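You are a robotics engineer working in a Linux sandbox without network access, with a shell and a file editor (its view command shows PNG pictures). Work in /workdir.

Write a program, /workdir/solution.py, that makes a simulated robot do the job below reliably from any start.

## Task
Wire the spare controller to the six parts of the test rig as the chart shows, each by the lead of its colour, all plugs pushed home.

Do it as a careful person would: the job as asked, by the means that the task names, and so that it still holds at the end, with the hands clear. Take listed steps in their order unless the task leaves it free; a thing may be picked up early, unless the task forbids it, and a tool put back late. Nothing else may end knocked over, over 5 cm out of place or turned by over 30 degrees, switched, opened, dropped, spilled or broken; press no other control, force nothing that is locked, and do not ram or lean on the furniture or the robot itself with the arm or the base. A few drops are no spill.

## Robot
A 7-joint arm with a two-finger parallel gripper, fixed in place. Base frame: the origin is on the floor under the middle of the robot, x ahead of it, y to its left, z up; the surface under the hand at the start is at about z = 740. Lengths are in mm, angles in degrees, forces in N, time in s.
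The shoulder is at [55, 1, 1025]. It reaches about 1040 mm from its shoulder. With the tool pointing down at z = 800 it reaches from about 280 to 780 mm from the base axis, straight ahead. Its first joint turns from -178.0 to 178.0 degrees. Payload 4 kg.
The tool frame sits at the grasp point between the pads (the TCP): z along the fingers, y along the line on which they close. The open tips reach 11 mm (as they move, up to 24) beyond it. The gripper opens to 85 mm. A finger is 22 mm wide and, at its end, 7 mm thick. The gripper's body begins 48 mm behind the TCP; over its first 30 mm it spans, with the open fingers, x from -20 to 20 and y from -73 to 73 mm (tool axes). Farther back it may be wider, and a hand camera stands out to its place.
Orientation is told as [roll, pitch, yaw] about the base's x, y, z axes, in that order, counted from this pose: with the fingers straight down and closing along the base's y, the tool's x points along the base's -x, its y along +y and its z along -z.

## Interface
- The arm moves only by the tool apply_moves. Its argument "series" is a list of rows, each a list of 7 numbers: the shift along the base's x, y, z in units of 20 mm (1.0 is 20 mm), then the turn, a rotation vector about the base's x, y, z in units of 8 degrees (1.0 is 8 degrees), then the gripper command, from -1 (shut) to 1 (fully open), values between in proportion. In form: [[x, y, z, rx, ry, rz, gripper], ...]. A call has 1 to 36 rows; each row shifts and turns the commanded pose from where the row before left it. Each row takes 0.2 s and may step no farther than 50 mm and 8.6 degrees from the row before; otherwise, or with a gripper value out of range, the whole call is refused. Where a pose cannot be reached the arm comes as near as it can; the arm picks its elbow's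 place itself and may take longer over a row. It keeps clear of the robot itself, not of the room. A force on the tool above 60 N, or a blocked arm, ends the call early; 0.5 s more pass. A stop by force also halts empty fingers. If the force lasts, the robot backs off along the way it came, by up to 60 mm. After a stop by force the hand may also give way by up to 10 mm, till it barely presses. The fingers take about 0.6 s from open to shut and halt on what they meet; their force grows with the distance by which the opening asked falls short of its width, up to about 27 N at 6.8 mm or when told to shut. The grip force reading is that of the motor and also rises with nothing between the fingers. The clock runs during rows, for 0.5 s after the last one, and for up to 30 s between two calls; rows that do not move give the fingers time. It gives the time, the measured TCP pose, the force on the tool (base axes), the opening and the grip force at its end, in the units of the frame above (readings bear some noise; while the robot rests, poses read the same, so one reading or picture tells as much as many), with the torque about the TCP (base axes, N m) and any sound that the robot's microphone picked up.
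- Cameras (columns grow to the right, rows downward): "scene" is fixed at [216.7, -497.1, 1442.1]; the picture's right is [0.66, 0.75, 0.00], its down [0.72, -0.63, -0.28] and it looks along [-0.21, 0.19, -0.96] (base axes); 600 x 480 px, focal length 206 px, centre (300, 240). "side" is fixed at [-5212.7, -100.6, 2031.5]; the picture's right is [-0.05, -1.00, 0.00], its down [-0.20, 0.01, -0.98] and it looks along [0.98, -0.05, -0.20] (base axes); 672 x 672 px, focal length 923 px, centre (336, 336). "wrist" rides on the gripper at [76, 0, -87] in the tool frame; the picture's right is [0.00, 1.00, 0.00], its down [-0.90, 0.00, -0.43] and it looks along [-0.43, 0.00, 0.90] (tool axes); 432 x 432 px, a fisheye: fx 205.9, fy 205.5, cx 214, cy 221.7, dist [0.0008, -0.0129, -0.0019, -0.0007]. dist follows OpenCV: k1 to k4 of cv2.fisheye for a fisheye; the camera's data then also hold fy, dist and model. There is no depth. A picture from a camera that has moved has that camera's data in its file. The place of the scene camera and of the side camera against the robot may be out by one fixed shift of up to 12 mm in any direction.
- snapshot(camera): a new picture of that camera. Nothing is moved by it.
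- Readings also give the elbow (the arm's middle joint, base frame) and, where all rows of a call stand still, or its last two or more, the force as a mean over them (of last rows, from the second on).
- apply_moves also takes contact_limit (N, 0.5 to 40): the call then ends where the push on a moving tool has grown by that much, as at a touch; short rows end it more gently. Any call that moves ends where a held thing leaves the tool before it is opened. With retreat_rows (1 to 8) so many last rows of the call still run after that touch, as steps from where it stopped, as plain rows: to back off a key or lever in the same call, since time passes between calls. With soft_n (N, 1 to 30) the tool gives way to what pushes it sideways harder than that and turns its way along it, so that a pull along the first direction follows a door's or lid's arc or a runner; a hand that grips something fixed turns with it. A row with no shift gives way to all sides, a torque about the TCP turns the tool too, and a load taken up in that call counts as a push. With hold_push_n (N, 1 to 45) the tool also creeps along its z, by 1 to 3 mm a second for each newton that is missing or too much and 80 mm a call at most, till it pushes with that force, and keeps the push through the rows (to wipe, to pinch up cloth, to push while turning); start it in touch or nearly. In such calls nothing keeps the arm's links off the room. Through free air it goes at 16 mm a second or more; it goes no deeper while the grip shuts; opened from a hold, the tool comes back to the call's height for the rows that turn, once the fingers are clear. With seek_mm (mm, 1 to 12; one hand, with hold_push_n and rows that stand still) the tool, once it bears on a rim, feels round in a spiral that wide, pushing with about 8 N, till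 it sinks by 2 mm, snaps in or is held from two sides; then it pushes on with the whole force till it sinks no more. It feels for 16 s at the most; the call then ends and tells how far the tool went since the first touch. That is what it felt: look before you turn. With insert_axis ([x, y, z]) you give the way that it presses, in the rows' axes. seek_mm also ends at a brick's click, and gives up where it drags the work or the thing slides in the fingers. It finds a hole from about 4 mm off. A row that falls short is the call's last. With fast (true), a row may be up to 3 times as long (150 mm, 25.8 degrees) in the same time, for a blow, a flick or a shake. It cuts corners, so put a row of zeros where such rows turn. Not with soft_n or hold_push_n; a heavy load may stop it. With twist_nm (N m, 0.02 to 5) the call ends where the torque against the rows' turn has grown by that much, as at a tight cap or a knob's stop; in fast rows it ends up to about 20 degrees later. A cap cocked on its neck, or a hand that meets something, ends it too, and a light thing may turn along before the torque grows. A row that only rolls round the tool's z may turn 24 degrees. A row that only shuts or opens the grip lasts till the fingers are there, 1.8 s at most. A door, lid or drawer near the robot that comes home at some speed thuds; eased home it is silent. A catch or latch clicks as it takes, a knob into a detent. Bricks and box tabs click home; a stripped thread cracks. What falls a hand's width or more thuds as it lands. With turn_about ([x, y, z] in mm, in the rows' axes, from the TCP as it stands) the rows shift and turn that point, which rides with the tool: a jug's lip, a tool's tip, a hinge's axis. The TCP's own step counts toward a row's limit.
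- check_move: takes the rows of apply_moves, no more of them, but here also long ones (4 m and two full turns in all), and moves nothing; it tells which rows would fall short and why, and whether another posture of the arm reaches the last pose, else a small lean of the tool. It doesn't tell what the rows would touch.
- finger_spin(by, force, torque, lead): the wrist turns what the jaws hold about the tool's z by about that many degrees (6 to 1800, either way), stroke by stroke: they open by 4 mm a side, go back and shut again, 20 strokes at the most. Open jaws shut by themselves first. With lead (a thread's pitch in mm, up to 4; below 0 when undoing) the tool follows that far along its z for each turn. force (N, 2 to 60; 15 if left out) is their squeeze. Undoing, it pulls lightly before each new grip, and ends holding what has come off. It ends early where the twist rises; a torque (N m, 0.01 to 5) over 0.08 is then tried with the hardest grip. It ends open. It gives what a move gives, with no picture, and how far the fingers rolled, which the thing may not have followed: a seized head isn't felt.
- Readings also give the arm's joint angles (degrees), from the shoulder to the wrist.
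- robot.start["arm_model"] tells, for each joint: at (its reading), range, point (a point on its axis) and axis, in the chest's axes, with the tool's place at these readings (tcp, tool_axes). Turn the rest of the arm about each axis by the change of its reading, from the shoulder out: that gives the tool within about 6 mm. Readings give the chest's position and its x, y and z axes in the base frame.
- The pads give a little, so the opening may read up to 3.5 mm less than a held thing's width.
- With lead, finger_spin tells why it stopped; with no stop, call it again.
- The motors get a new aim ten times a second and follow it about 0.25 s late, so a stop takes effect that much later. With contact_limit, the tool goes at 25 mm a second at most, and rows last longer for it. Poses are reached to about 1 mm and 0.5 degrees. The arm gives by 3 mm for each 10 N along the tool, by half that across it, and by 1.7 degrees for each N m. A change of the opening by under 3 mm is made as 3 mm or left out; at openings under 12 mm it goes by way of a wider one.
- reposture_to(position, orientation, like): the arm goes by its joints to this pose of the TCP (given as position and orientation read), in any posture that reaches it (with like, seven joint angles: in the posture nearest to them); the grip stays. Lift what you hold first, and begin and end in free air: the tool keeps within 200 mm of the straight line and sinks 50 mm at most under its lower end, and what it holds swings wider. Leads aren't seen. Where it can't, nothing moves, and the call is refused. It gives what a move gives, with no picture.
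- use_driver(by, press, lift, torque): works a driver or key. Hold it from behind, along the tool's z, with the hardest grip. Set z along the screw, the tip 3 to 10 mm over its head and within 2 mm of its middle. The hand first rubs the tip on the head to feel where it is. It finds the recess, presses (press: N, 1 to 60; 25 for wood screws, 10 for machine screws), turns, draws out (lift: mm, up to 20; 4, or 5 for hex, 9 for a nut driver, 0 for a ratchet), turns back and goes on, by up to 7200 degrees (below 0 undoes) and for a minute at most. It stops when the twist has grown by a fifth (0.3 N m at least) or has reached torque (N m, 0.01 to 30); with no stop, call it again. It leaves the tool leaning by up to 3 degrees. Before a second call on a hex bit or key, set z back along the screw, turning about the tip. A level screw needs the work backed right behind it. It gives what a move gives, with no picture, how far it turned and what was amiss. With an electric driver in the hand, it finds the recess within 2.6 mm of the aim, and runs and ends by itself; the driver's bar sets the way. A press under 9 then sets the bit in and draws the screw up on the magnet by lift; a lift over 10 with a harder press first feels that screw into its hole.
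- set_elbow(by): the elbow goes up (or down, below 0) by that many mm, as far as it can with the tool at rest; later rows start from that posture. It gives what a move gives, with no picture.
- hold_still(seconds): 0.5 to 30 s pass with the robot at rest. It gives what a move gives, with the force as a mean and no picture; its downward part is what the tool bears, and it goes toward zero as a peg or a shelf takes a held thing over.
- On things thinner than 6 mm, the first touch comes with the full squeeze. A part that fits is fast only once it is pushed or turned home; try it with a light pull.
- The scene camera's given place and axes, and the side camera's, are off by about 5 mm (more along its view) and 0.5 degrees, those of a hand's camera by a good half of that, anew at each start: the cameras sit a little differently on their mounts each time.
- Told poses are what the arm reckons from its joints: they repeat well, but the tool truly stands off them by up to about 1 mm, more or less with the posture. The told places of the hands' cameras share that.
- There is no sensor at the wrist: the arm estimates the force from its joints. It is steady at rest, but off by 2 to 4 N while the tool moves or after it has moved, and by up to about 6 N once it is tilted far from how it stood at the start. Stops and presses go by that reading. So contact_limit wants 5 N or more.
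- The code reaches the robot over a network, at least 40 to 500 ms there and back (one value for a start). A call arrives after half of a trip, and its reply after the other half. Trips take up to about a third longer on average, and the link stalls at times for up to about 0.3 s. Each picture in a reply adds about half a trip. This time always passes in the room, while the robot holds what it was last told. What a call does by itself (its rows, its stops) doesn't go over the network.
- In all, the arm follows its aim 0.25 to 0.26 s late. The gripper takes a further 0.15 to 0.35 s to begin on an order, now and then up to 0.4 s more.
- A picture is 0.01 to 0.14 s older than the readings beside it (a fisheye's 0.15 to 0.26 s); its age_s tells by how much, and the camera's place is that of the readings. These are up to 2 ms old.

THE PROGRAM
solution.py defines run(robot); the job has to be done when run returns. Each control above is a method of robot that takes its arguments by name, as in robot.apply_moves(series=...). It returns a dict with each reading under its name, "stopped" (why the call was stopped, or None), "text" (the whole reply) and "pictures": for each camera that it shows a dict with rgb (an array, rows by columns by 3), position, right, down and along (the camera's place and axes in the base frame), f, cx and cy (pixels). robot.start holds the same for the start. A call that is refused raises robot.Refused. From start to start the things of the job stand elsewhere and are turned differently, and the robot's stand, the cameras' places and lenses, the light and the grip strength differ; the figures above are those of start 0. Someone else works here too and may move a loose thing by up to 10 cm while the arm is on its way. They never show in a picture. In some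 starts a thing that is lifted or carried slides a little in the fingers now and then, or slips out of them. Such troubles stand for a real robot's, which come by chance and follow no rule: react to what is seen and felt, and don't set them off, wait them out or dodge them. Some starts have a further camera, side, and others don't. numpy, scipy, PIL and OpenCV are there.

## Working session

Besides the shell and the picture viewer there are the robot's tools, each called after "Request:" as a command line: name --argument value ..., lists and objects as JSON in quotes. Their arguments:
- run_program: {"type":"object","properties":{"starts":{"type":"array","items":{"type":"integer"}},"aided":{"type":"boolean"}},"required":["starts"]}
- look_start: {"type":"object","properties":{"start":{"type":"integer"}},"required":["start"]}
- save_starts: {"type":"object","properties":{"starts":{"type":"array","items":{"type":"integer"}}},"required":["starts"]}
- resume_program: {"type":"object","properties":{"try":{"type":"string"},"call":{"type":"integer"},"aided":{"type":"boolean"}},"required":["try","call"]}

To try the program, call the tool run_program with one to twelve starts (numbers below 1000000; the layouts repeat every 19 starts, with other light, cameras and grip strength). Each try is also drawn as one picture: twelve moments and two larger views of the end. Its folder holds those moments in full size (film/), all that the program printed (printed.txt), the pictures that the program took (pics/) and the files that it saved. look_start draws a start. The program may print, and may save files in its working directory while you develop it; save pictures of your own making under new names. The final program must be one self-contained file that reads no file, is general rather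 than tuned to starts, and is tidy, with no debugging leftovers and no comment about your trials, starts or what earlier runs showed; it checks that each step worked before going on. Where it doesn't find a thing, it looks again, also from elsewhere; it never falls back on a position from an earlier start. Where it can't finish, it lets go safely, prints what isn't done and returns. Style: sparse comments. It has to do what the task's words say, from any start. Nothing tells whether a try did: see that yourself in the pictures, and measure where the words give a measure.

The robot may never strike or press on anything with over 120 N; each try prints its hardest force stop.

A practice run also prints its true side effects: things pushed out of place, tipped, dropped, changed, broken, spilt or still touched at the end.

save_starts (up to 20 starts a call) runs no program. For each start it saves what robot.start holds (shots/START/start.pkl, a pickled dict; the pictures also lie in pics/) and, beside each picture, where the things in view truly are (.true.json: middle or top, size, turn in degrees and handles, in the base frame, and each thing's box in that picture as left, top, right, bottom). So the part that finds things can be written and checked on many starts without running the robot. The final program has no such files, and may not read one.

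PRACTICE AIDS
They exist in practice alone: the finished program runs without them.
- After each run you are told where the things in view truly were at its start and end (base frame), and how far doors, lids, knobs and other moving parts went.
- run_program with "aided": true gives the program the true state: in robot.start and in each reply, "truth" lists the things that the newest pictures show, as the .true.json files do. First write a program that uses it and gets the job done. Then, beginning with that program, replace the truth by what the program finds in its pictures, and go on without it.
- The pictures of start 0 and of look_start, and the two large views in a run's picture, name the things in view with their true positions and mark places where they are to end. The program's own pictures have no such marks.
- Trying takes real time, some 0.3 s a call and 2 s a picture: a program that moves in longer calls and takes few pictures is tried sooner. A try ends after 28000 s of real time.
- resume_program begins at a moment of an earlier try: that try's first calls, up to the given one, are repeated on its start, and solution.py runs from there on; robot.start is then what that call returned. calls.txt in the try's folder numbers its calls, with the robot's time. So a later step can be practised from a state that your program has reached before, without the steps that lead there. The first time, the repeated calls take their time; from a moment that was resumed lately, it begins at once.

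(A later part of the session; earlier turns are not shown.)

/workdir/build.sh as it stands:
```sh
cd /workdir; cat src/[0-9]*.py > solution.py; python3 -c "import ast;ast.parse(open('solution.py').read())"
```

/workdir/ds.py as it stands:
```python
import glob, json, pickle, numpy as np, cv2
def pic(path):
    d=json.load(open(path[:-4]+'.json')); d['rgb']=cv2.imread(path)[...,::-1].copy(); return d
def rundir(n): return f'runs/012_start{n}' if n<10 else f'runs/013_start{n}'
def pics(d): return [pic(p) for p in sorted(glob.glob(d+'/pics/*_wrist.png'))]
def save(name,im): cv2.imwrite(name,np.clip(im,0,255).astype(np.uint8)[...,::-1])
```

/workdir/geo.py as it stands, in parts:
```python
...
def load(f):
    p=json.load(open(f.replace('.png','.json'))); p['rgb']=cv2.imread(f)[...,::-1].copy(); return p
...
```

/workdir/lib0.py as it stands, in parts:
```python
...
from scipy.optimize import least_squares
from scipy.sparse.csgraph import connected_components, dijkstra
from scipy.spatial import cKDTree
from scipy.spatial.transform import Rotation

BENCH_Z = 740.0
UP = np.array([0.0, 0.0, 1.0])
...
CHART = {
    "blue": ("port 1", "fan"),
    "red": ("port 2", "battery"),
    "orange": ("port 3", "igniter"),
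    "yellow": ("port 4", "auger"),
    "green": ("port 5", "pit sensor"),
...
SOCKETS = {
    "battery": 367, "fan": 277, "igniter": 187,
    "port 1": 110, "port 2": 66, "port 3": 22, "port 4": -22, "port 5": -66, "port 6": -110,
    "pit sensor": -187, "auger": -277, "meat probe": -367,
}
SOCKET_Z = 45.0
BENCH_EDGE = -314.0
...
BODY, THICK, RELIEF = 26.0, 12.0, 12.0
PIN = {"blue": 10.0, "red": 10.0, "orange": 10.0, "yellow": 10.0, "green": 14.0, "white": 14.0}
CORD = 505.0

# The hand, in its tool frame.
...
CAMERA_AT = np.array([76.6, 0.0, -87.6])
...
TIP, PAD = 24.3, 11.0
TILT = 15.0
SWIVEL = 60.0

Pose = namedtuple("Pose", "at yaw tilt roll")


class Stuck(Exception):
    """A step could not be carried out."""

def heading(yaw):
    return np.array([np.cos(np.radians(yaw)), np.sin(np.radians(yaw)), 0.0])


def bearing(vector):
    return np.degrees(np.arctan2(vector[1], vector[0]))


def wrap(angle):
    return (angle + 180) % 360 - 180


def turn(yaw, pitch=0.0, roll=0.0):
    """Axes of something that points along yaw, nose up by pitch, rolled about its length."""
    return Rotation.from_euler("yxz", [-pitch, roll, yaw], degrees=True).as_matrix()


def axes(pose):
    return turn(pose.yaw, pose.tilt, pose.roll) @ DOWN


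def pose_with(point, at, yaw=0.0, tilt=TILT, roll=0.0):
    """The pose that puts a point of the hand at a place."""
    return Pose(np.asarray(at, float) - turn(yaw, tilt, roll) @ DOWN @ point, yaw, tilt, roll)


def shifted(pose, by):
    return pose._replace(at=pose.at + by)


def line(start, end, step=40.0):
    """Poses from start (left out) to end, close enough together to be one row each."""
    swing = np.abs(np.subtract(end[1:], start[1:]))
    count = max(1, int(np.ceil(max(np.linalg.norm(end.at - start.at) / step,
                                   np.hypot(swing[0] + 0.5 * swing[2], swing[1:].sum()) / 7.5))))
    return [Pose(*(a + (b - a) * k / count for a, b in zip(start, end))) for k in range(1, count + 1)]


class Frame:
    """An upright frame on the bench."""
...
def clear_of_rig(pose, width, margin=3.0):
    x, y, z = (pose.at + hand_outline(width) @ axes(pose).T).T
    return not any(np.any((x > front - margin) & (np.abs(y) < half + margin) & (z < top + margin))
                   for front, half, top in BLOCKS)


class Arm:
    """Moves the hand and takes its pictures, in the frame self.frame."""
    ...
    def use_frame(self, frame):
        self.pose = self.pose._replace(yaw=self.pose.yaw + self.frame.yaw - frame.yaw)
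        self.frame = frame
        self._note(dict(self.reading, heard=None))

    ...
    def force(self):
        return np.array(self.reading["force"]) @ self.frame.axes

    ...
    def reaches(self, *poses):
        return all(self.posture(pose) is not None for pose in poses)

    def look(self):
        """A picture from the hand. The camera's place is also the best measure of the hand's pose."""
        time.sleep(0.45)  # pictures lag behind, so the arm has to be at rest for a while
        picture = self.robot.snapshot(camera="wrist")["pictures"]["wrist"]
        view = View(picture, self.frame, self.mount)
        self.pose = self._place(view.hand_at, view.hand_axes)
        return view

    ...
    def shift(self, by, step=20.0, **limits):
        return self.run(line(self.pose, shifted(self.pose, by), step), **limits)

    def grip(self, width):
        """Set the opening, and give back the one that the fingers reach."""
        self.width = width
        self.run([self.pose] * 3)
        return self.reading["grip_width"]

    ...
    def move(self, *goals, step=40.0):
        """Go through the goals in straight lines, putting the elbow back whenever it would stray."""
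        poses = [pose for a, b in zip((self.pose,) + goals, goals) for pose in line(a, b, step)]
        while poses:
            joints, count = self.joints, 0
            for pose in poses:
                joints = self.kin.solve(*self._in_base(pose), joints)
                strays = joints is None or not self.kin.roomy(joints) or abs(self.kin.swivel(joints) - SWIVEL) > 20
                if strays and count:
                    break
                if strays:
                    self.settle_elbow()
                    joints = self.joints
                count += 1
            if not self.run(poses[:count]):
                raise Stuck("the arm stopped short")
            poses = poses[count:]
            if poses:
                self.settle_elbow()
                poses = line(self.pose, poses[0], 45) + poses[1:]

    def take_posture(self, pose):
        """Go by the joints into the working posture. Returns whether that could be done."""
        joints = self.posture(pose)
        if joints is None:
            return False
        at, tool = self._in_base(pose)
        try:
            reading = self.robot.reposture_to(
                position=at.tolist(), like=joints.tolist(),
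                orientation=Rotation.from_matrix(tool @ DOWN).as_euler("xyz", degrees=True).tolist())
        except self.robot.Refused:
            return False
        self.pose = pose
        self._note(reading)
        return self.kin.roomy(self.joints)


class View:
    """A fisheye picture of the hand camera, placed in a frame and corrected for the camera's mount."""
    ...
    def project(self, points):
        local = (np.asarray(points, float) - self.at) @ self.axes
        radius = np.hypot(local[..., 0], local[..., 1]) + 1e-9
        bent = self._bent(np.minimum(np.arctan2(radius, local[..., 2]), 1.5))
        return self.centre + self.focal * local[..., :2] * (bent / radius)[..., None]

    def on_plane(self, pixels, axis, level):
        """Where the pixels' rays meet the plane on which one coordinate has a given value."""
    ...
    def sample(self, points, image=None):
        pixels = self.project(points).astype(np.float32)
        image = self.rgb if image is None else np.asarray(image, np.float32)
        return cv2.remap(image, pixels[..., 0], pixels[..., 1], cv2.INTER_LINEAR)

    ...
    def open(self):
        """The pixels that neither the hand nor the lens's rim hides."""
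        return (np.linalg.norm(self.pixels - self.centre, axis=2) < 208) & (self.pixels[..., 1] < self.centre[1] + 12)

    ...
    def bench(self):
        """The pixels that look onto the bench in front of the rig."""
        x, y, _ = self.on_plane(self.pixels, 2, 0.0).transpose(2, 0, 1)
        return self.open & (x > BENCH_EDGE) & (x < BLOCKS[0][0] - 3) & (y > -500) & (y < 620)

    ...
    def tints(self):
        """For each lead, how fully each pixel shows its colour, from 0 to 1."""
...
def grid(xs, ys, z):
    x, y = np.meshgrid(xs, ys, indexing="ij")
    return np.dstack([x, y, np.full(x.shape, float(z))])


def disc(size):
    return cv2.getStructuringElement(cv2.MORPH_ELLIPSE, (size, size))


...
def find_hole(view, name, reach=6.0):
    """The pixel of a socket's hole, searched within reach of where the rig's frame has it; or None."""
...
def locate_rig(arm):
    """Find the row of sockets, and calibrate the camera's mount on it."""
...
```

View /workdir/v/a.png

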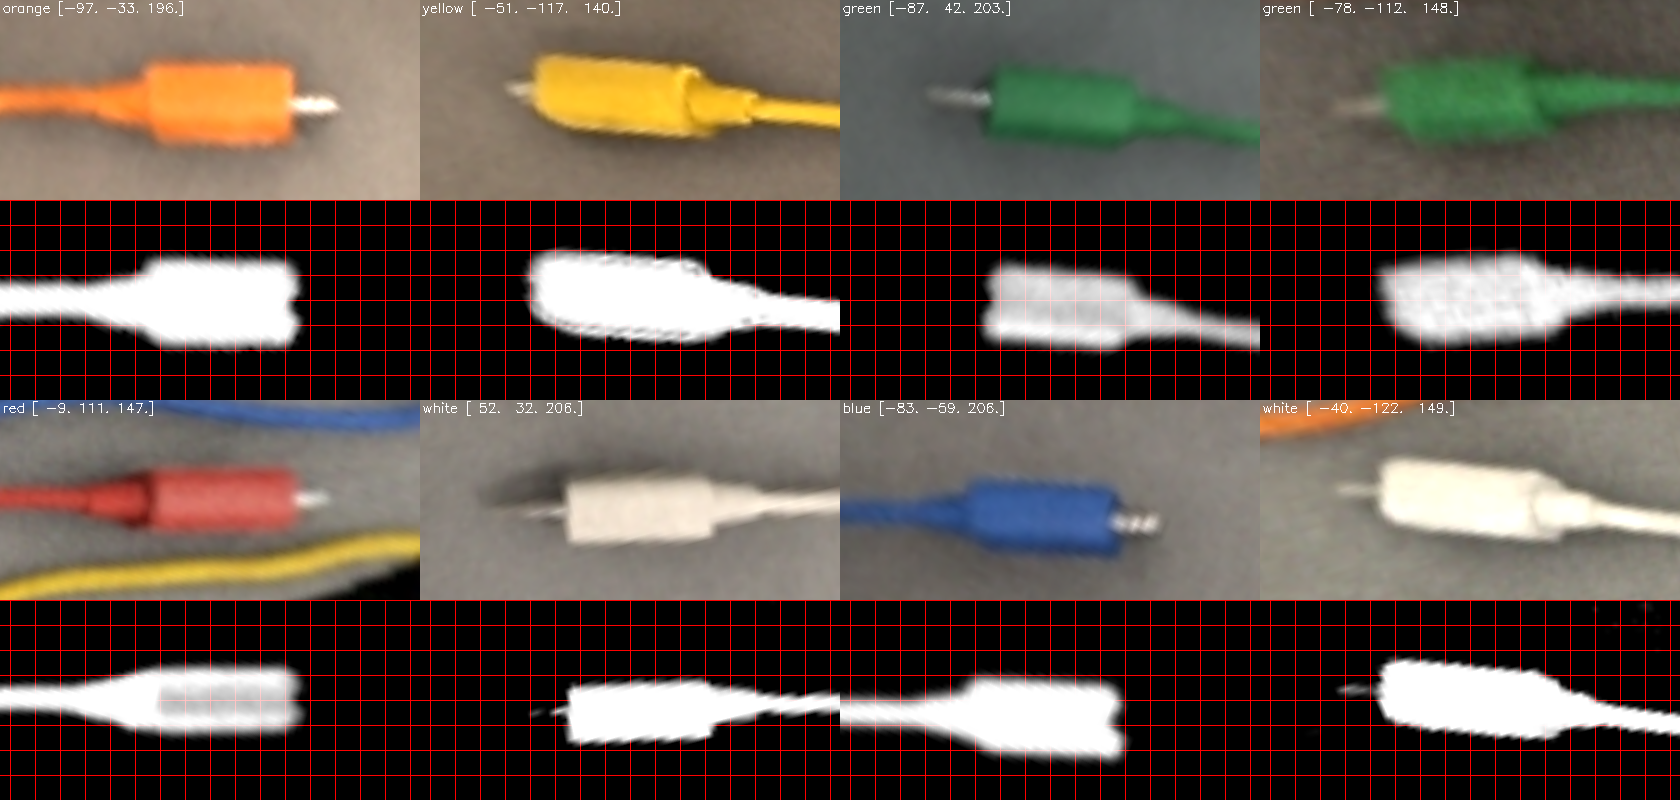

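```bash
cd /workdir && cat > src/40_leads.py <<'E'
class Plug(namedtuple("Plug", "colour at yaw pitch")):
    """A plug's pose; at is the middle of its body."""

    def point(self, ahead, left=0.0, up=0.0):
        return self.at + np.stack(np.broadcast_arrays(ahead, left, up), axis=-1) @ turn(self.yaw, self.pitch).T

    def outside(self, view, pixels):
        """How far, in pixels, each pixel lies outside the plug's silhouette."""
        distances = []
        for solid in PLUG_SOLIDS:
            corners = view.project(self.point(*solid.T))
            hull = corners[cv2.convexHull(np.float32(corners), returnPoints=False)[:, 0]]
            normals = (np.roll(hull, -1, axis=0) - hull)[:, ::-1] * [1, -1]
            normals /= np.linalg.norm(normals, axis=1, keepdims=True) + 1e-9
            distances.append((pixels @ normals.T - (hull * normals).sum(axis=1)).max(axis=-1))
        return np.min(distances, axis=0)


def fit_plug(views, plug, raised=False):
    """Fit a plug to its colour in the views, lying flat or not. Also gives the misfit: 0 is perfect, 1 is no plug."""
    def posed(values):
        return Plug(plug.colour, plug.at + [*values[:2], values[4] * raised], plug.yaw + values[2], plug.pitch + values[5] * raised)

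    def evidence(view, around):
        u, v = np.round(view.project(around.at)).astype(int)
        box = np.s_[max(v - 70, 0):max(v + 70, 0), max(u - 70, 0):max(u + 70, 0)]
        pixels, scale = view.pixels[box], view.focal[0] / np.linalg.norm(view.at - around.at)
        if not pixels.size:
            return np.zeros((0, 2)), np.zeros(0)
        usable = view.bench[box] & (cv2.dilate(np.float32(view.others(plug.colour)[box]), disc(3)) < 0.5)
        usable &= around.outside(view, pixels) < 7 * scale
        usable &= (view.on_plane(pixels, 2, around.at[2]) - around.at) @ heading(around.yaw) > -BODY / 2 - RELIEF
        return pixels[usable], view.tints[plug.colour][box][usable]

    def misses(values, softness):
        drawn = [expit((values[3] - posed(values).outside(view, pixels)) / softness) - tint
                 for view, (pixels, tint) in zip(views, seen)]
        return np.concatenate([*drawn, values[3:] * [1.5, 0.2, 0.1]])

    values = np.zeros(6)
    for softness in (1.5, 0.7, 0.5):
        seen = [evidence(view, posed(values)) for view in views]
        if min(len(tint) for _, tint in seen) < 60:
            return plug, 1.0
        values = least_squares(misses, values, args=(softness,), x_scale=[1, 1, 4, 0.5, 1, 4], max_nfev=12, ftol=3e-3).x
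    found = posed(values)
    inside = sum((found.outside(view, pixels) < 0).sum() for view, (pixels, _) in zip(views, seen))
    whole = sum(BODY * THICK * (view.focal[0] / np.linalg.norm(view.at - found.at)) ** 2 for view in views)
    if inside < 0.6 * whole or values[3] < -1.0:
        return found, 1.0
    return found, min(1.0, (np.abs(misses(values, 0.5)[:-3]) > 0.5).sum() / inside)


def trace(points, start, end=None):
    """The cord through the points from start, to end or as far as it leads, every 4 mm and across any gaps."""
    points = np.vstack([start[:2], points] + ([] if end is None else [end[:2]]))
    gaps = np.linalg.norm(points[:, None] - points, axis=2) + 1e-3
    cost, before = dijkstra(gaps * np.sqrt(np.maximum(gaps / 7, 1)), indices=0, return_predecessors=True)
    path = [cost.argmax() if end is None else len(points) - 1]
    while path[-1]:
        path.append(before[path[-1]])
    track = points[path[::-1]]
    along = np.r_[0, np.cumsum(np.linalg.norm(np.diff(track, axis=0), axis=1))]
    even = np.arange(0, along[-1] + 1e-6, 4.0)
    track = np.column_stack([np.interp(even, along, track[:, 0]), np.interp(even, along, track[:, 1]), np.full(len(even), CORD_Z)])
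    return ndimage.gaussian_filter1d(track, 1.0, axis=0, mode="nearest")


class Bench:
    """A map of the leads on the bench, in cells of a millimetre, put together from several views."""

    def __init__(self, views):
        self.views = views
        self.cells = grid(np.arange(BENCH_EDGE, 0), np.arange(-500.0, 620), 4)
        nearness = np.array([(view.sample(self.cells, view.bench) > 0.99) / np.linalg.norm(self.cells - view.at, axis=2)
                             for view in views])
        self.source, self.seen = nearness.argmax(axis=0), nearness.max(axis=0) > 0
        self.tints = {colour: np.choose(self.source, [view.sample(self.cells, view.tints[colour]) for view in views]) * self.seen
                      for colour in CHART}
        self.masks = {}
        for colour, tint in self.tints.items():
            labels = ndimage.label(cv2.dilate(np.uint8(tint > 0.4), disc(3)))[0] * (tint > 0.4)
            self.masks[colour] = (np.bincount(labels.ravel()) > 60)[labels] & (labels > 0)

    def value(self, image, points):
        index = np.round(np.asarray(points)[..., :2] - self.cells[0, 0, :2]).astype(int)
        return image[np.clip(index[..., 0], 0, image.shape[0] - 1), np.clip(index[..., 1], 0, image.shape[1] - 1)]

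    def others(self, colour):
        return np.any([mask for name, mask in self.masks.items() if name != colour], axis=0)

    def plugs(self, colour, most):
        """The loose plugs of a colour that can be made out, the surest first."""
        mask = self.masks[colour]
        thick = cv2.GaussianBlur(np.float32(self.tints[colour] * mask), (0, 0), 4.5)
        peaks = np.argwhere((thick > 0.5) & (thick == cv2.dilate(thick, np.ones((25, 25), np.uint8))))
        points, found = self.cells[mask], []
        for peak in sorted(map(tuple, peaks), key=lambda peak: -thick[peak])[:5]:
            near = points[np.linalg.norm(points - self.cells[peak], axis=1) < 20]
            yaw = bearing(np.linalg.eigh(np.cov(near[:, :2].T))[1][:, 1])
            at = np.array([*self.cells[peak][:2], THICK / 2])
            found += [fit_plug([self.views[self.source[peak]]], Plug(colour, at, yaw + flip, 0.0)) for flip in (0, 180)]
        plugs = []
        for plug, misfit in sorted(found, key=lambda fit: fit[1]):
            if misfit < 0.25 and all(np.linalg.norm(plug.at - other.at) > 20 for other in plugs):
                plugs.append(plug._replace(yaw=wrap(plug.yaw)))
        return plugs[:most]

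    def cord_points(self, colour):
        points = self.cells[self.masks[colour]][:, :2]
        _, group, count = np.unique(points // 5, axis=0, return_inverse=True, return_counts=True)
        return np.column_stack([np.bincount(group.ravel(), column, len(count)) / count for column in points.T])


E
python3 - <<'E'
s=open('/workdir/src/00_head.py').read()
s=s.replace("from scipy.spatial import cKDTree\n","").replace("from scipy.sparse.csgraph import connected_components, dijkstra","from scipy.sparse.csgraph import dijkstra").replace("from scipy.spatial.transform import Rotation\n","from scipy.spatial.transform import Rotation\nfrom scipy.special import expit\n")
s=s.replace("CORD = 505.0\n",'''CORD, CORD_Z = 505.0, 2.0
OCTAGON = np.array([(a * s, b * t) for a, b in ((1, 0.6), (0.6, 1)) for s in (-1, 1) for t in (-1, 1)])
PLUG_SOLIDS = [np.array([(x, *corner * size) for x, size in ends for corner in OCTAGON])
               for ends in (((BODY / 2, THICK / 2), (-BODY / 2, THICK / 2)), ((-BODY / 2, 3.8), (-BODY / 2 - RELIEF - 3, 2.0)))]
''')
open('/workdir/src/00_head.py','w').write(s)
E
sh build.sh; cp solution.py lib0.py
cat > t12.py <<'E'
from lib0 import *
from ds import *
import json,time,lib0
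np.set_printoptions(precision=1,suppress=True,linewidth=200)
print(json.load(open('shots/1/pics/000_scene.true.json')) if 0 else '')
COL={'red':(255,0,0),'orange':(255,140,0),'yellow':(255,255,0),'green':(0,220,0),'blue':(60,90,255),'white':(255,255,255)}
log=[]
orig=lib0.fit_plug
def spy(*a,**k):
    r=orig(*a,**k); log.append(round(r[1],2)); return r
lib0.fit_plug=spy
ims=[]
for n in [1,2,4,11,13,16,18,14]:
    o,yaw,mount,P,sh=pickle.load(open(rundir(n)+'/over.pkl','rb'))
    f=Frame(o[0],o[1],yaw)
    t=time.time(); b=Bench([View(p,f,mount) for p in P+pics(rundir(n))[-7:-6]]); t1=time.time()-t
    im=np.zeros(b.cells.shape,np.uint8); im[~b.seen]=40
    for c in CHART: im[b.masks[c]]=np.array(COL[c])*0.6
    px=lambda p:(int(round(p[1]+500)),int(round(p[0]-BENCH_EDGE)))
    s=''
    for c in CHART:
        log.clear(); pl=b.plugs(c,2); s+=f' {c[0]}{len(pl)}{[float(x) for x in log]}'
        for p in pl: cv2.arrowedLine(im,px(p.point(-13)),px(p.point(35)),COL[c],1)
        if pl:
            tr=trace(b.cord_points(c),pl[0].point(-25),pl[1].point(-25) if len(pl)>1 else None); s+=f'L{len(tr)*4}'
            cv2.polylines(im,[np.array([px(q) for q in tr])],False,(255,0,255),1)
    print(n,round(t1,1),round(time.time()-t,1),s)
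    ims.append(im[::-1,::-1][:,60:-40])
save('v/a.png',np.vstack([np.hstack(ims[i:i+2]) for i in range(0,8,2)]))
E
python3 t12.py
```

```text
1 1.3 2.6  b2[0.0, 0.2, 0.04, 0.0]L516 r2[0.0, 0.25, 0.21, 0.0]L504 o2[0.24, 0.0, 0.0, 0.17]L512 y2[0.0, 0.27, 0.23, 0.01]L508 g2[0.0, 0.11, 0.14, 0.0]L508 w2[0.0, 0.24, 0.22, 0.02]L512
2 1.2 3.2  b2[0.19, 0.0, 0.0, 0.22]L512 r2[0.0, 0.27, 0.16, 0.0]L512 o2[0.0, 0.11, 0.26, 0.0, 1.0, 1.0, 1.0, 1.0, 1.0, 0.22]L508 y2[0.0, 0.2, 0.22, 0.0]L508 g2[0.15, 0.0, 0.0, 0.09]L508 w2[0.0, 0.23, 0.19, 0.02, 0.36, 1.0, 1.0, 1.0]L516
4 1.2 2.7  b2[0.0, 0.21, 0.15, 0.0]L516 r2[0.17, 0.0, 0.0, 0.25]L508 o2[0.25, 0.0, 0.0, 0.21, 0.2, 1.0, 1.0, 1.0, 1.0, 0.21]L508 y2[0.0, 0.23, 0.24, 0.0]L504 g2[0.0, 0.1, 0.13, 0.0]L508 w2[0.03, 0.2, 0.22, 0.07]L508
11 1.1 2.9  b2[0.23, 0.0, 0.0, 0.21]L508 r2[0.0, 0.18, 0.24, 0.0]L508 o2[0.2, 0.0, 0.0, 0.21, 1.0, 1.0, 1.0, 1.0, 1.0, 1.0]L516 y2[0.0, 0.1, 0.22, 0.0]L512 g1[0.16, 0.0]L544 w2[0.02, 0.25, 0.16, 0.03]L512
13 1.5 3.1  b2[0.0, 0.17, 0.25, 0.0]L508 r2[0.18, 0.0, 0.0, 0.24]L512 o2[0.0, 0.23, 0.17, 0.0, 0.13, 0.17, 1.0, 1.0, 1.0, 1.0]L508 y2[0.0, 0.23, 0.23, 0.0]L508 g2[0.14, 0.0, 0.0, 0.12]L512 w2[0.01, 0.26, 0.17, 0.03]L512
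16 1.2 2.9  b2[0.0, 0.02, 0.19, 0.0]L508 r2[0.0, 0.25, 0.17, 0.0]L508 o2[0.12, 0.0, 0.0, 0.31, 1.0, 0.22, 1.0, 1.0, 1.0, 1.0]L512 y2[0.0, 0.2, 0.24, 0.0]L508 g2[0.0, 0.18, 0.09, 0.0]L508 w2[0.23, 0.08, 0.01, 0.27]L512
18 1.1 2.3  b2[0.12, 0.0, 0.0, 0.24]L516 r2[0.0, 0.25, 0.18, 0.0]L508 o2[0.0, 0.22, 0.21, 0.0, 0.17, 1.0]L512 y2[0.0, 0.25, 0.21, 0.0]L508 g2[0.0, 0.22, 0.16, 0.0]L508 w2[0.05, 0.24, 0.2, 0.07]L512
14 1.0 2.6  b2[0.15, 0.0, 0.0, 0.19]L512 r2[0.0, 0.21, 0.17, 0.0]L508 o2[0.21, 0.0, 0.0, 0.04, 0.03, 0.19, 1.0, 0.28, 0.23, 1.0]L508 y2[0.0, 0.24, 0.23, 0.0, 1.0, 1.0]L512 g2[0.0, 1.0, 0.14, 0.0]L508 w2[0.0, 0.08, 0.22, 0.07]L520
```

View /workdir/v/a.png

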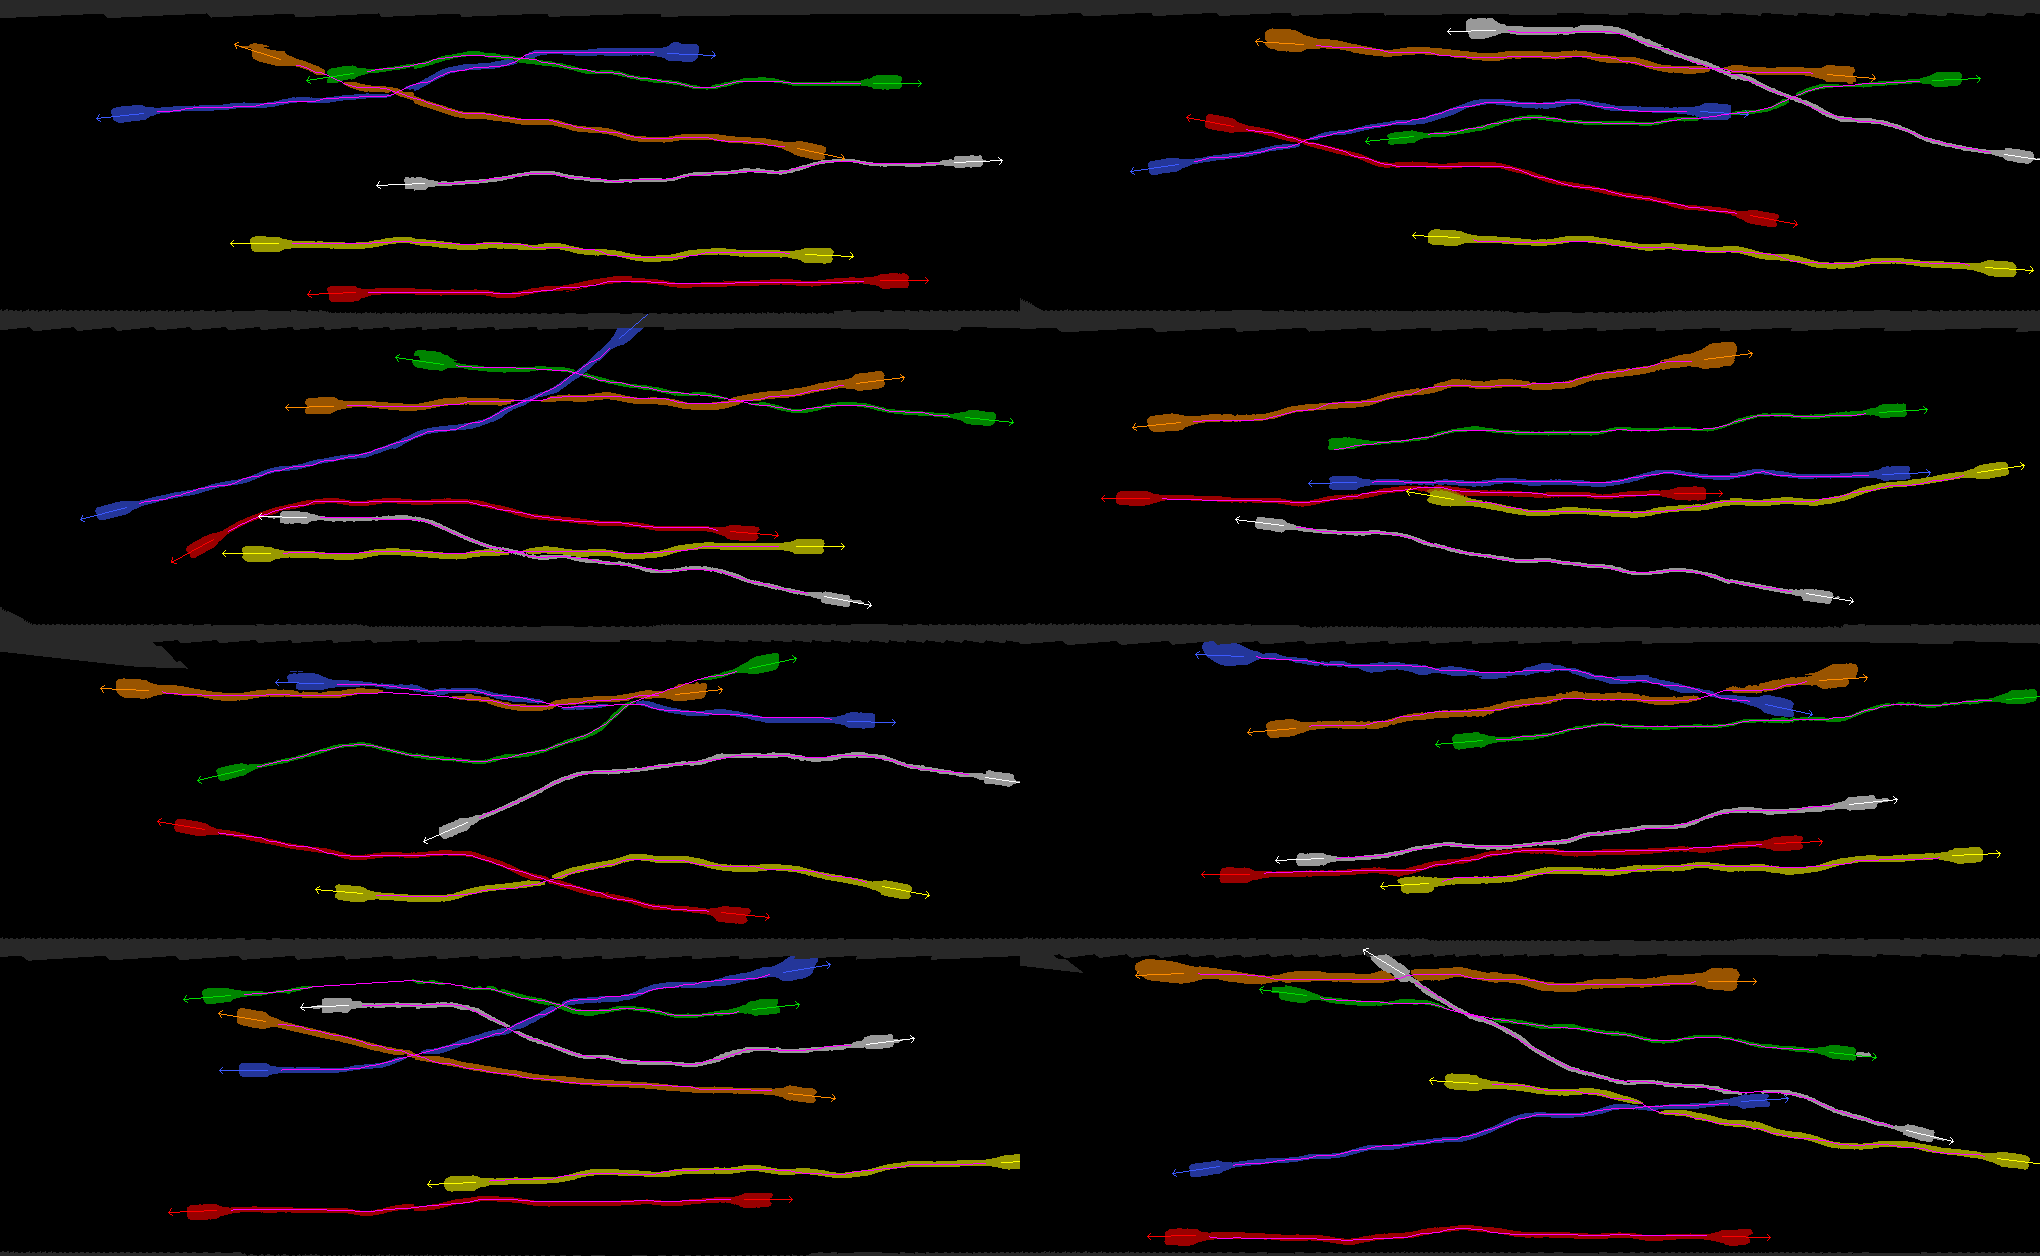

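```bash
cd /workdir && python3 - <<'E'
s=open('/workdir/src/40_leads.py').read()
s=s.replace("thick = cv2.GaussianBlur(np.float32(self.tints[colour] * mask), (0, 0), 4.5)","thick = cv2.GaussianBlur(np.float32(mask), (0, 0), 4.5)").replace("(thick > 0.5)","(thick > 0.62)")
s=s.replace("return found, min(1.0, (np.abs(misses(values, 0.5)[:-3]) > 0.5).sum() / inside)","return found, min(1.0, expit(20 * np.abs(misses(values, 0.5)[:-3]) - 10).sum() / inside)")
s=s.replace("misfit < 0.25 and","misfit < MISFIT and")
open('/workdir/src/40_leads.py','w').write(s)
s=open('/workdir/src/00_head.py').read()
s=s.replace("TILT = 15.0\n","HEEL = np.array([PAD, 0.0, TIP])\nTILT = 15.0\nPLUG_OPENING, CORD_OPENING = 22.0, 16.0\n")
s=s.replace("OCTAGON =","MISFIT = 0.15\nOCTAGON =")
open('/workdir/src/00_head.py','w').write(s)
s=open('/workdir/src/10_arm.py').read()
s=s.replace('''    def take_posture(self, pose):''','''    def fits(self, *poses):
        return all(clear_of_rig(pose, self.width) for pose in poses) and self.reaches(*poses)

    def travel(self, goal, height):
        """Rise to a height, cross over, by way of the bench's middle if need be, and come down on the goal."""
        start, end = (pose._replace(at=np.maximum(pose.at, [-np.inf, -np.inf, height])) for pose in (self.pose, goal))
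        half = Pose(*((a + b) / 2 for a, b in zip(start, end)))
        detours = [[]] + [[half._replace(at=np.array([x, half.at[1], half.at[2]]), tilt=tilt, roll=0.0)]
                          for x, tilt in ((-140, half.tilt), (-110, 0.0), (-200, half.tilt))]
        for detour in detours:
            corners = [start, *detour, end]
            if self.fits(*(pose for a, b in zip(corners, corners[1:]) for pose in line(a, b, 60))):
                return self.move(*corners, goal)
        raise Stuck("no way was found for the hand")

    def take_posture(self, pose):''')
s=s.replace('''        poses = [pose for a, b in zip((self.pose,) + goals, goals) for pose in line(a, b, step)]
''','''        poses = [pose for a, b in zip((self.pose,) + goals, goals) if a is not b for pose in line(a, b, step)]
''')
open('/workdir/src/10_arm.py','w').write(s)
E
cat > src/50_hand.py <<'E'
Hold = namedtuple("Hold", "colour nose tilt view")


def astride(heel, yaw, tilt, roll, floor, opening):
    """The pose with the fingertips' rear corners on either side of a point, the lower one at a given height."""
    rise = (floor - heel[2] + (opening / 2 + 7) * abs(heading(roll)[1])) / heading(roll)[0]
    return pose_with(HEEL, heel + turn(yaw, 0, roll) @ UP * rise, yaw, tilt, roll)


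def above(pose, by=HOVER):
    return shifted(pose, by * UP)


def workable(arm, poses, opening):
    """The first of the poses that the hand can take and come down on, with the whole turns that this needs."""
    for pose in poses:
        if clear_of_rig(pose, opening):
            for yaw in sorted((wrap(pose.yaw) + turns for turns in (-360, 0, 360) if abs(wrap(pose.yaw) + turns) < 250), key=abs):
                if arm.reaches(pose._replace(yaw=yaw), above(pose._replace(yaw=yaw))):
                    return pose._replace(yaw=yaw)
    return None


def plug_grasp(arm, plug, shallow=False):
    """A pose for taking a plug so that it can be plugged in. A shallow one stays above cords lying beside it."""
    back, floor, tilt = (3.0, 4.5, 10.0) if shallow else (0.0, 1.2, TILT)
    heel = plug.point(-BODY / 2 - back)
    floor = max(floor + heel[2] - THICK / 2, 1.0)
    rolls = (0.0,) if shallow else (0.0, -5.0, 5.0, -9.0, 9.0)
    return workable(arm, (astride(heel, plug.yaw, tilt + plug.pitch, roll, floor, PLUG_OPENING) for roll in rolls), PLUG_OPENING)


def in_the_way(views, plug, pose, lowest):
    """How many mm^3 of the fingers' way, above a height, no view shows to be free of leads."""
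    x, y, z = np.meshgrid(np.arange(-12, 13, 2.0), np.arange(-31, 32, 2.0), TIP - np.arange(0, 28, 2.0))
    swept = (np.abs(y) > THICK / 2) & (np.abs(y) < PLUG_OPENING / 2 + 8 + 0.4 * (TIP - z))
    points = pose.at + np.column_stack([x[swept], y[swept], z[swept]]) @ axes(pose).T
    points = points[points[:, 2] > lowest][:, None]
    unsure, cluttered = [], []
    for view in views:
        own, other = view.sample(points, view.tints[plug.colour]) > 0.5, view.sample(points, view.others(plug.colour)) > 0.5
        hidden = (view.sample(points, view.bench) < 0.5) | (plug.outside(view, view.project(points)) < 2)
        unsure.append(own | other | hidden)
        cluttered.append((own | other) & ~hidden)
    return 8 * int((np.all(unsure, axis=0) & np.any(cluttered, axis=0)).sum())


def look_closely(arm, plug, pose):
    """Views of a plug from both sides and from above its grasp, and the plug as they show it."""
    hover, views = above(pose), []
    sides = [next((side for side in (shifted(hover, heading(pose.yaw + 90) * sign * far) for far in (65, 35)) if arm.fits(side)), None)
             for sign in (-1, 1)]
    sides = sorted((side for side in sides if side), key=lambda side: np.linalg.norm(side.at - arm.pose.at))
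    for station in sides + [hover]:
        arm.travel(station, hover.at[2] if views else TRAVEL)
        views.append(arm.look())
    return views, *min((fit_plug(views, plug._replace(yaw=plug.yaw + flip), bool(sides)) for flip in (0, 180)), key=lambda fit: fit[1])


def lower_and_pinch(arm, pose, thickness):
    """Come down on a pose and shut the fingers on something of a given thickness."""
    arm.move(above(pose, 16))
    if not arm.run(line(arm.pose, pose, 4), contact_limit=10) and arm.pose.at[2] > pose.at[2] + 2.5:
        raise Blocked("the fingers came down on something")
    width = arm.grip(0.0)
    log("pinch", width, arm.reading["gripper_force"], arm.pose.at - pose.at, arm.force)
    if not thickness - 3 < width < thickness + 1.8:
        raise Blocked(f"the fingers shut to {width} mm")


def take_plug(arm, plug):
    arm.width = PLUG_OPENING
    views, plug, misfit = look_closely(arm, plug, plug_grasp(arm, plug))
    log("close", plug, misfit)
    if misfit > MISFIT:
        raise Blocked("the plug is not to be seen there")
    if abs(plug.at[2] - THICK / 2) < 2 and abs(plug.pitch) < 5:
        plug, _ = fit_plug(views, Plug(plug.colour, np.array([*plug.at[:2], THICK / 2]), plug.yaw, 0.0))
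    for shallow in (False, True):
        pose = plug_grasp(arm, plug, shallow)
        log("way", shallow, pose and in_the_way(views, plug, pose, 14 if shallow else 0))
        if pose and in_the_way(views, plug, pose, 14 if shallow else 0) < 60:
            break
    else:
        raise Blocked("there is no room for the fingers")
    arm.move(above(pose))
    lower_and_pinch(arm, pose, THICK)
    view = arm.look()
    nose = (plug.point(BODY / 2) - view.hand_at) @ view.hand_axes
    log("nose", nose, arm.pose)
    return Hold(plug.colour, nose * [1, 0, 1], arm.pose.tilt - plug.pitch, view)


def plug_in(arm, hold, socket):
    """Carry the plug in the hand to a socket and push it home."""
    pin, hole = PIN[hold.colour], np.array([0.0, SOCKETS[socket], SOCKET_Z])

    def facing(gap, left=0.0, up=0.0):
        return pose_with(hold.nose, hole + [-gap - pin, left, up], 0.0, hold.tilt, roll)

    def depth():
        return (arm.pose.at + axes(arm.pose) @ hold.nose)[0] + pin

    for roll in (0.0, 6.0, 12.0, 18.0, 24.0, 30.0, 36.0):
        if arm.reaches(facing(-pin - 15), facing(60, up=25)):
            break
    arm.move(shifted(arm.pose, -20 * heading(arm.pose.yaw) + 6 * UP))
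    arm.travel(facing(90, up=20), facing(0, up=25).at[2])
    arm.look()
    arm.move(facing(35, up=12), facing(12))
    view = arm.look()
    pixel = find_hole(view, socket)
    log("hole", socket, roll, None if pixel is None else view.on_plane(pixel, 0, 0.0) - hole)
    if pixel is not None:
        hole = view.on_plane(pixel, 0, 0.0)
    for left, up in SEARCH:
        arm.move(facing(4, left, up))
        arm.look()
        arm.run(line(arm.pose, facing(-6, left, up), 3))
        log("probe", left, up, depth(), arm.force)
        if depth() > 2 or arm.force[0] > -7:
            arm.sounds.clear()
            arm.shift([pin + 16, 0, 0], step=2, contact_limit=max(8.0, 24 + min(arm.force[0], 0)))
            log("push", depth() - pin, arm.force, arm.sounds)
            if arm.sounds and depth() > pin - 4:
                return
        arm.shift([-max(depth(), 0) - 5, 0, 0], step=6)
    raise Stuck("the plug would not go in")


def let_go(arm):
    arm.grip(PLUG_OPENING)
    arm.move(shifted(arm.pose, axes(arm.pose)[:, 2] * -45))


E
cat > src/60_drag.py <<'E'
def crowding(bench, colour, at, yaw, thickness, opening):
    """How many mm^2 of other cord lie under the fingers when they stand astride a point of a lead."""
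    along, across = np.meshgrid(np.arange(-13.0, 14), np.arange(-opening / 2 - 9, opening / 2 + 10))
    points = at + along[..., None] * heading(yaw) + across[..., None] * heading(yaw + 90)
    own = bench.value(bench.masks[colour], points) & (np.abs(across) > thickness / 2 + 5)
    return int((own | bench.value(bench.others(colour), points)).sum())


def cord_pinches(bench, colour, track):
    """Straight places of a cord, as (distance from its loose plug, point, direction toward that plug)."""
    for index in range(4, len(track) - 4, 2):
        ahead, here, behind = track[index - 3], track[index], track[index + 3]
        if abs(wrap(bearing(ahead - here) - bearing(here - behind))) < 25 and bench.value(bench.masks[colour], track[index - 2:index + 3]).all():
            yield 4.0 * index + BODY / 2 + RELIEF, here, bearing(ahead - behind)


def pinch_pose(arm, at, yaw, thickness):
    opening, rolls = (PLUG_OPENING, (0, 8, 14, 20, 26)) if thickness == THICK else (CORD_OPENING, (0, 8))
    return workable(arm, (astride(at - PAD * heading(way), way, 0.0, sign * roll, 0.3, opening)
                          for roll in rolls for sign in (-1.0, 1.0)[:1 + bool(roll)] for way in (yaw, yaw + 180)), opening)


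def plan_drag(arm, bench, end):
    """Where to pinch a lead and where to pull it, so that its loose plug comes to lie free and within reach."""
    spots = [(*spot, 2 * CORD_Z, CORD_OPENING) for spot in cord_pinches(bench, end.colour, end.track)]
    if end.plug:
        spots.append((0.0, end.plug.at, end.plug.yaw, THICK, PLUG_OPENING))
    room = ndimage.distance_transform_edt(~bench.others(end.colour))
    pull, bend = (values.ravel() for values in np.meshgrid(np.arange(60.0, 330, 20), np.arange(-90.0, 91, 15)))
    options = []
    for behind, at, yaw, thickness, opening in spots:
        crowd = crowding(bench, end.colour, at, yaw, thickness, opening)
        trail = yaw + bend - 2 * np.degrees(np.arctan(np.tan(np.radians(bend / 2)) * np.exp(-pull / max(behind, 70))))
        hand = at - pull[:, None] * np.array([heading(yaw + angle) for angle in bend])
        plug = hand + behind * np.array([heading(angle) for angle in trail])
        cost = 4.0 * crowd + 0.4 * behind + 0.15 * pull + 5 * np.maximum(0, 32 - bench.value(room, plug))
        cost += 2 * np.maximum(0, plug[:, 0] + 110) + 2 * np.maximum(0, -230 - plug[:, 0]) + np.maximum(0, np.abs(plug[:, 1]) - 330)
        cost += sum(150 * np.exp(-np.linalg.norm(at - place) / 30) for place in end.tried)
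        allowed = (hand[:, 0] < -75) & (hand[:, 0] > -260) & (plug[:, 0] > -280) & (np.abs(hand[:, 1]) < 450)
        if end.anchor is not None:
            allowed &= np.linalg.norm(hand - end.anchor, axis=1) < np.maximum(CORD - behind - 40, np.linalg.norm(at - end.anchor) - 20)
        for index in [index for index in np.argsort(cost) if allowed[index]][:12]:
            options.append((cost[index], (*at, yaw, thickness), hand[index], plug[index], trail[index]))
    poses = {}
    for cost, spot, hand, plug, trail in sorted(options, key=lambda option: option[0]):
        if spot not in poses:
            poses[spot] = pinch_pose(arm, np.array(spot[:3]), *spot[3:])
        start = poses[spot]
        if start and plug_grasp(arm, Plug(end.colour, np.array([*plug[:2], THICK / 2]), trail, 0.0)):
            goal = Pose(np.array([*hand[:2], TIP + 5]), start.yaw + trail - spot[3], 0.0, 0.0)
            if arm.fits(goal):
                log("drag plan", round(cost), np.array(spot), start, goal, plug)
                return np.array(spot[:3]), spot[3], spot[4], start, goal
    raise Stuck("the lead can't be pinched anywhere")


def recentre(view, colour, at, yaw):
    """The point and direction of a cord near where it is expected."""
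    along = np.arange(-12.0, 13, 2)[:, None]
    guesses = [(at + aside * heading(yaw + 90), yaw + swing) for aside in np.arange(-12.0, 13) for swing in range(-20, 21, 5)]
    tint = cv2.GaussianBlur(np.float32(view.tints[colour]), (0, 0), 1.2)
    match = view.sample(np.array([point + along * heading(way) for point, way in guesses]), tint).mean(axis=1)
    if match.max() < 0.4:
        raise Stuck("the cord is not to be seen there")
    return guesses[match.argmax()]


def drag(arm, bench, end):
    at, yaw, thickness, start, goal = plan_drag(arm, bench, end)
    end.tried.append(at)
    arm.width = PLUG_OPENING if thickness == THICK else CORD_OPENING
    arm.travel(above(start), TRAVEL)
    view = arm.look()
    if thickness == THICK:
        plug, misfit = fit_plug([view], end.plug)
        if misfit > MISFIT:
            raise Stuck("the plug is not to be seen there")
        found, way = plug.at, plug.yaw
    else:
        found, way = recentre(view, end.colour, at, yaw)
    start = shifted(start, (found - at) * [1, 1, 0])._replace(yaw=start.yaw + wrap(way - yaw))
    log("drag at", found - at, wrap(way - yaw))
    if not clear_of_rig(start, arm.width, 0.0):
        raise Stuck("the lead lies too near the rig")
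    lower_and_pinch(arm, start, thickness)
    steps = line(start, goal, np.linalg.norm(goal.at - start.at) / 6)
    lifts = np.interp(np.arange(1, len(steps) + 1) / len(steps), [0, 0.25, 0.6, 1], [15, 35, 35, 0])
    path = [above(start, 15)] + [above(step, lift) for step, lift in zip(steps, lifts)]
    if not all(clear_of_rig(pose, 0.0, 0.0) for pose in path):
        raise Stuck("the rig is in the way")
    arm.move(*path, step=25)
    let_go(arm)


E
cat > src/90_run.py <<'E'
End = namedtuple("End", "colour plug track anchor tried")


def log(*things):
    np.set_printoptions(precision=1, suppress=True, linewidth=200)
    print("  ", *(round(float(t), 2) if isinstance(t, (float, np.floating)) else
                  [round(float(x), 1) if isinstance(x, (float, np.floating)) else str(x) for x in t] if isinstance(t, tuple) else t for t in things))


def survey(arm):
    views = []
    for y in sorted((-300, 0, 310), reverse=bool(arm.pose.at[1] > 0)):
        poses = (pose_with(CAMERA_AT, [-205, y - 280 * np.tan(np.radians(roll)), 280], 0.0, 10.0, roll)
                 for roll in np.sign(y) * np.arange(0.0, 41, 8))
        pose = next((pose for pose in poses if arm.reaches(pose)), None)
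        if pose:
            arm.travel(pose, TRAVEL)
            views.append(arm.look())
    return Bench(views)


class Wiring:
    """The job: which sockets are done, and what to do next."""

    def __init__(self, arm):
        self.arm, self.done = arm, set()
        self.tried, self.blocked = {colour: [] for colour in CHART}, []

    def open_sockets(self, colour):
        return [socket for socket in CHART[colour] if socket not in self.done]

    def loose_ends(self, bench, colour):
        wanted, points = len(self.open_sockets(colour)), bench.cord_points(colour)
        if not wanted or not len(points):
            return []
        anchors = [np.array([-BODY - RELIEF, SOCKETS[socket], SOCKET_Z]) for socket in CHART[colour] if socket in self.done]
        plugs = bench.plugs(colour, wanted)
        tails = [plug.point(-BODY / 2 - RELIEF) for plug in plugs] + anchors
        while len(tails) < 2:
            tails.insert(len(plugs), trace(points, tails[0] if tails else points[0])[-1])
        return [End(colour, plugs[index] if index < len(plugs) else None, trace(points, tails[index], tails[1 - index]),
                    anchors[0] if anchors else None, self.tried[colour]) for index in range(wanted)]

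    def takeable(self, end):
        return bool(end.plug and plug_grasp(self.arm, end.plug)
                    and not any(colour == end.colour and np.linalg.norm(at - end.plug.at) < 12 for colour, at in self.blocked))

    def effort(self, bench, end):
        """Plugs right in front of the sockets come first, as they would be buried later; covered ones wait."""
        x, y, _ = end.track[0]
        cost = min(-x, 260) + 0.8 * max(0, abs(y) - 380) + 40 * len(end.tried)
        cost += 4 * bench.value(bench.others(end.colour), end.track[:40]).sum()
        if end.plug:
            cost += 0.5 * min(crowding(bench, end.colour, end.plug.at, end.plug.yaw, THICK, PLUG_OPENING), 250)
        return cost + (0 if self.takeable(end) else 70 if end.plug else 200)

    def step(self):
        bench = survey(self.arm)
        ends = [end for colour in CHART for end in self.loose_ends(bench, colour)]
        if not ends:
            raise Stuck("no loose lead is in sight")
        end = min(ends, key=lambda end: self.effort(bench, end))
        log("\nT", self.arm.reading["time_s"], end.colour, end.plug, self.takeable(end), "hidden", [e.colour for e in ends if not e.plug])
        if self.takeable(end):
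            sockets = sorted(self.open_sockets(end.colour), key=SOCKETS.get)
            socket = sockets[-1] if end.track[0, 1] > end.track[-1, 1] else sockets[0]
            try:
                hold = take_plug(self.arm, end.plug)
            except Blocked:
                self.blocked.append((end.colour, end.plug.at))
                raise
            plug_in(self.arm, hold, socket)
            self.done.add(socket)
            let_go(self.arm)
        else:
            try:
                drag(self.arm, bench, end)
            except Stuck:
                end.tried.append(end.track[0])
                raise


def run(robot):
    arm = Arm(robot)
    locate_rig(arm)
    job = Wiring(arm)
    for _ in range(24):
        if len(job.done) == len(SOCKETS):
            break
        try:
            job.step()
        except Stuck as trouble:
            print("TROUBLE", trouble, arm.reading["stopped"], arm.sounds)
            let_go(arm)
    survey(arm)
    print("not done:", sorted(set(SOCKETS) - job.done))
E
python3 - <<'E'
s=open('/workdir/src/00_head.py').read()
s=s.replace("SWIVEL = 60.0\n","SWIVEL = 60.0\nHOVER, TRAVEL = 55.0, 110.0\nSEARCH = [(0, 0), (0, 3), (0, -3), (2.7, 1.5), (-2.7, 1.5), (2.7, -1.5), (-2.7, -1.5), (0, 6), (0, -6)]\n")
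s=s.replace('''def heading(yaw):''','''class Blocked(Stuck):
    """A plug can't be taken where it lies."""


def heading(yaw):''')
open('/workdir/src/00_head.py','w').write(s)
s=open('/workdir/src/40_leads.py').read()
s=s.replace('''    def others(self, colour):
        return np.any([mask for name, mask in self.masks.items() if name != colour], axis=0)
''','''    def others(self, colour):
        return self.count > self.masks[colour]
''').replace('''[labels] & (labels > 0)
''','''[labels] & (labels > 0)
        self.count = np.sum(list(self.masks.values()), axis=0, dtype=np.uint8)
''')
open('/workdir/src/40_leads.py','w').write(s)
E
sh build.sh; cp solution.py lib0.py
cat > t13.py <<'E'
from lib0 import *
from ds import *
import time
class R:
    def __init__(s,n): s.start=pickle.load(open(f'shots/{n}/start.pkl','rb'))
for n in range(19):
    o,yaw,mount,P,sh=pickle.load(open(rundir(n)+'/over.pkl','rb'))
    arm=Arm(R(n)); arm.use_frame(Frame(o[0],o[1],yaw)); arm.mount=mount; arm.width=22
    b=Bench([View(p,arm.frame,mount) for p in P+pics(rundir(n))[-7:-6]])
    job=Wiring(arm); t=time.time()
    ends=[e for c in CHART for e in job.loose_ends(b,c)]
    ends.sort(key=lambda e:job.effort(b,e))
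    print(n,round(time.time()-t,1),[(e.colour[0],*e.track[0,:2].round().astype(int).tolist(),'P' if e.plug else 'hidden') for e in ends if not job.takeable(e)])
    for e in ends:
        if not job.takeable(e):
            t=time.time()
            import lib0; lib0.log=lambda *a:None
            try: r=plan_drag(arm,b,e)
            except Stuck as x: print('   FAIL',e.colour,e.track[0],x,round(time.time()-t,1)); continue
            if time.time()-t>2: print('slow',time.time()-t)
E
python3 t13.py
```

```text
0 1.1 [('b', -56, -133, 'P'), ('g', -15, 197, 'hidden')]
1 1.7 [('b', -54, -95, 'P')]
2 2.3 [('w', -31, 71, 'P'), ('o', -46, 263, 'P')]
3 1.4 [('g', -47, 178, 'P')]
4 1.4 [('b', -35, -50, 'P'), ('g', -52, 102, 'P')]
5 1.2 [('g', -36, 297, 'P'), ('b', -40, -78, 'P'), ('g', -27, -201, 'P'), ('r', -272, -253, 'P')]
   FAIL green [ -27.22483567 -200.62535595    2.        ] the lead can't be pinched anywhere 0.0
6 1.6 [('o', -48, -134, 'P')]
7 1.7 [('o', -26, 368, 'P'), ('g', -53, 250, 'P'), ('o', -50, -129, 'P')]
   FAIL orange [-26.28465313 368.09103081   2.        ] the lead can't be pinched anywhere 0.1
8 1.4 [('b', -36, -107, 'P'), ('g', -52, -378, 'P'), ('b', -85, 391, 'P')]
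9 1.6 [('o', -43, 404, 'P'), ('o', -53, -96, 'P')]
   FAIL orange [-42.80885917 403.83074803   2.        ] the lead can't be pinched anywhere 0.1
10 1.3 [('o', -36, -111, 'P')]
11 1.5 [('o', -48, -112, 'P')]
12 1.8 [('b', -20, 175, 'P'), ('o', -25, -226, 'P')]
13 1.5 [('o', -64, 397, 'P'), ('g', -44, -177, 'P')]
14 1.7 [('o', -32, 383, 'P'), ('o', -40, -116, 'P'), ('w', -41, 164, 'P')]
   FAIL orange [-32.0574669  382.77572093   2.        ] the lead can't be pinched anywhere 0.1
15 1.6 [('o', -48, -236, 'P'), ('o', -38, 264, 'P')]
16 2.0 [('b', -29, 323, 'P'), ('o', -54, -227, 'P')]
17 1.6 [('b', -46, -200, 'P'), ('r', -282, -237, 'P')]
18 1.2 [('b', -33, -210, 'P'), ('g', -53, 315, 'P')]
```

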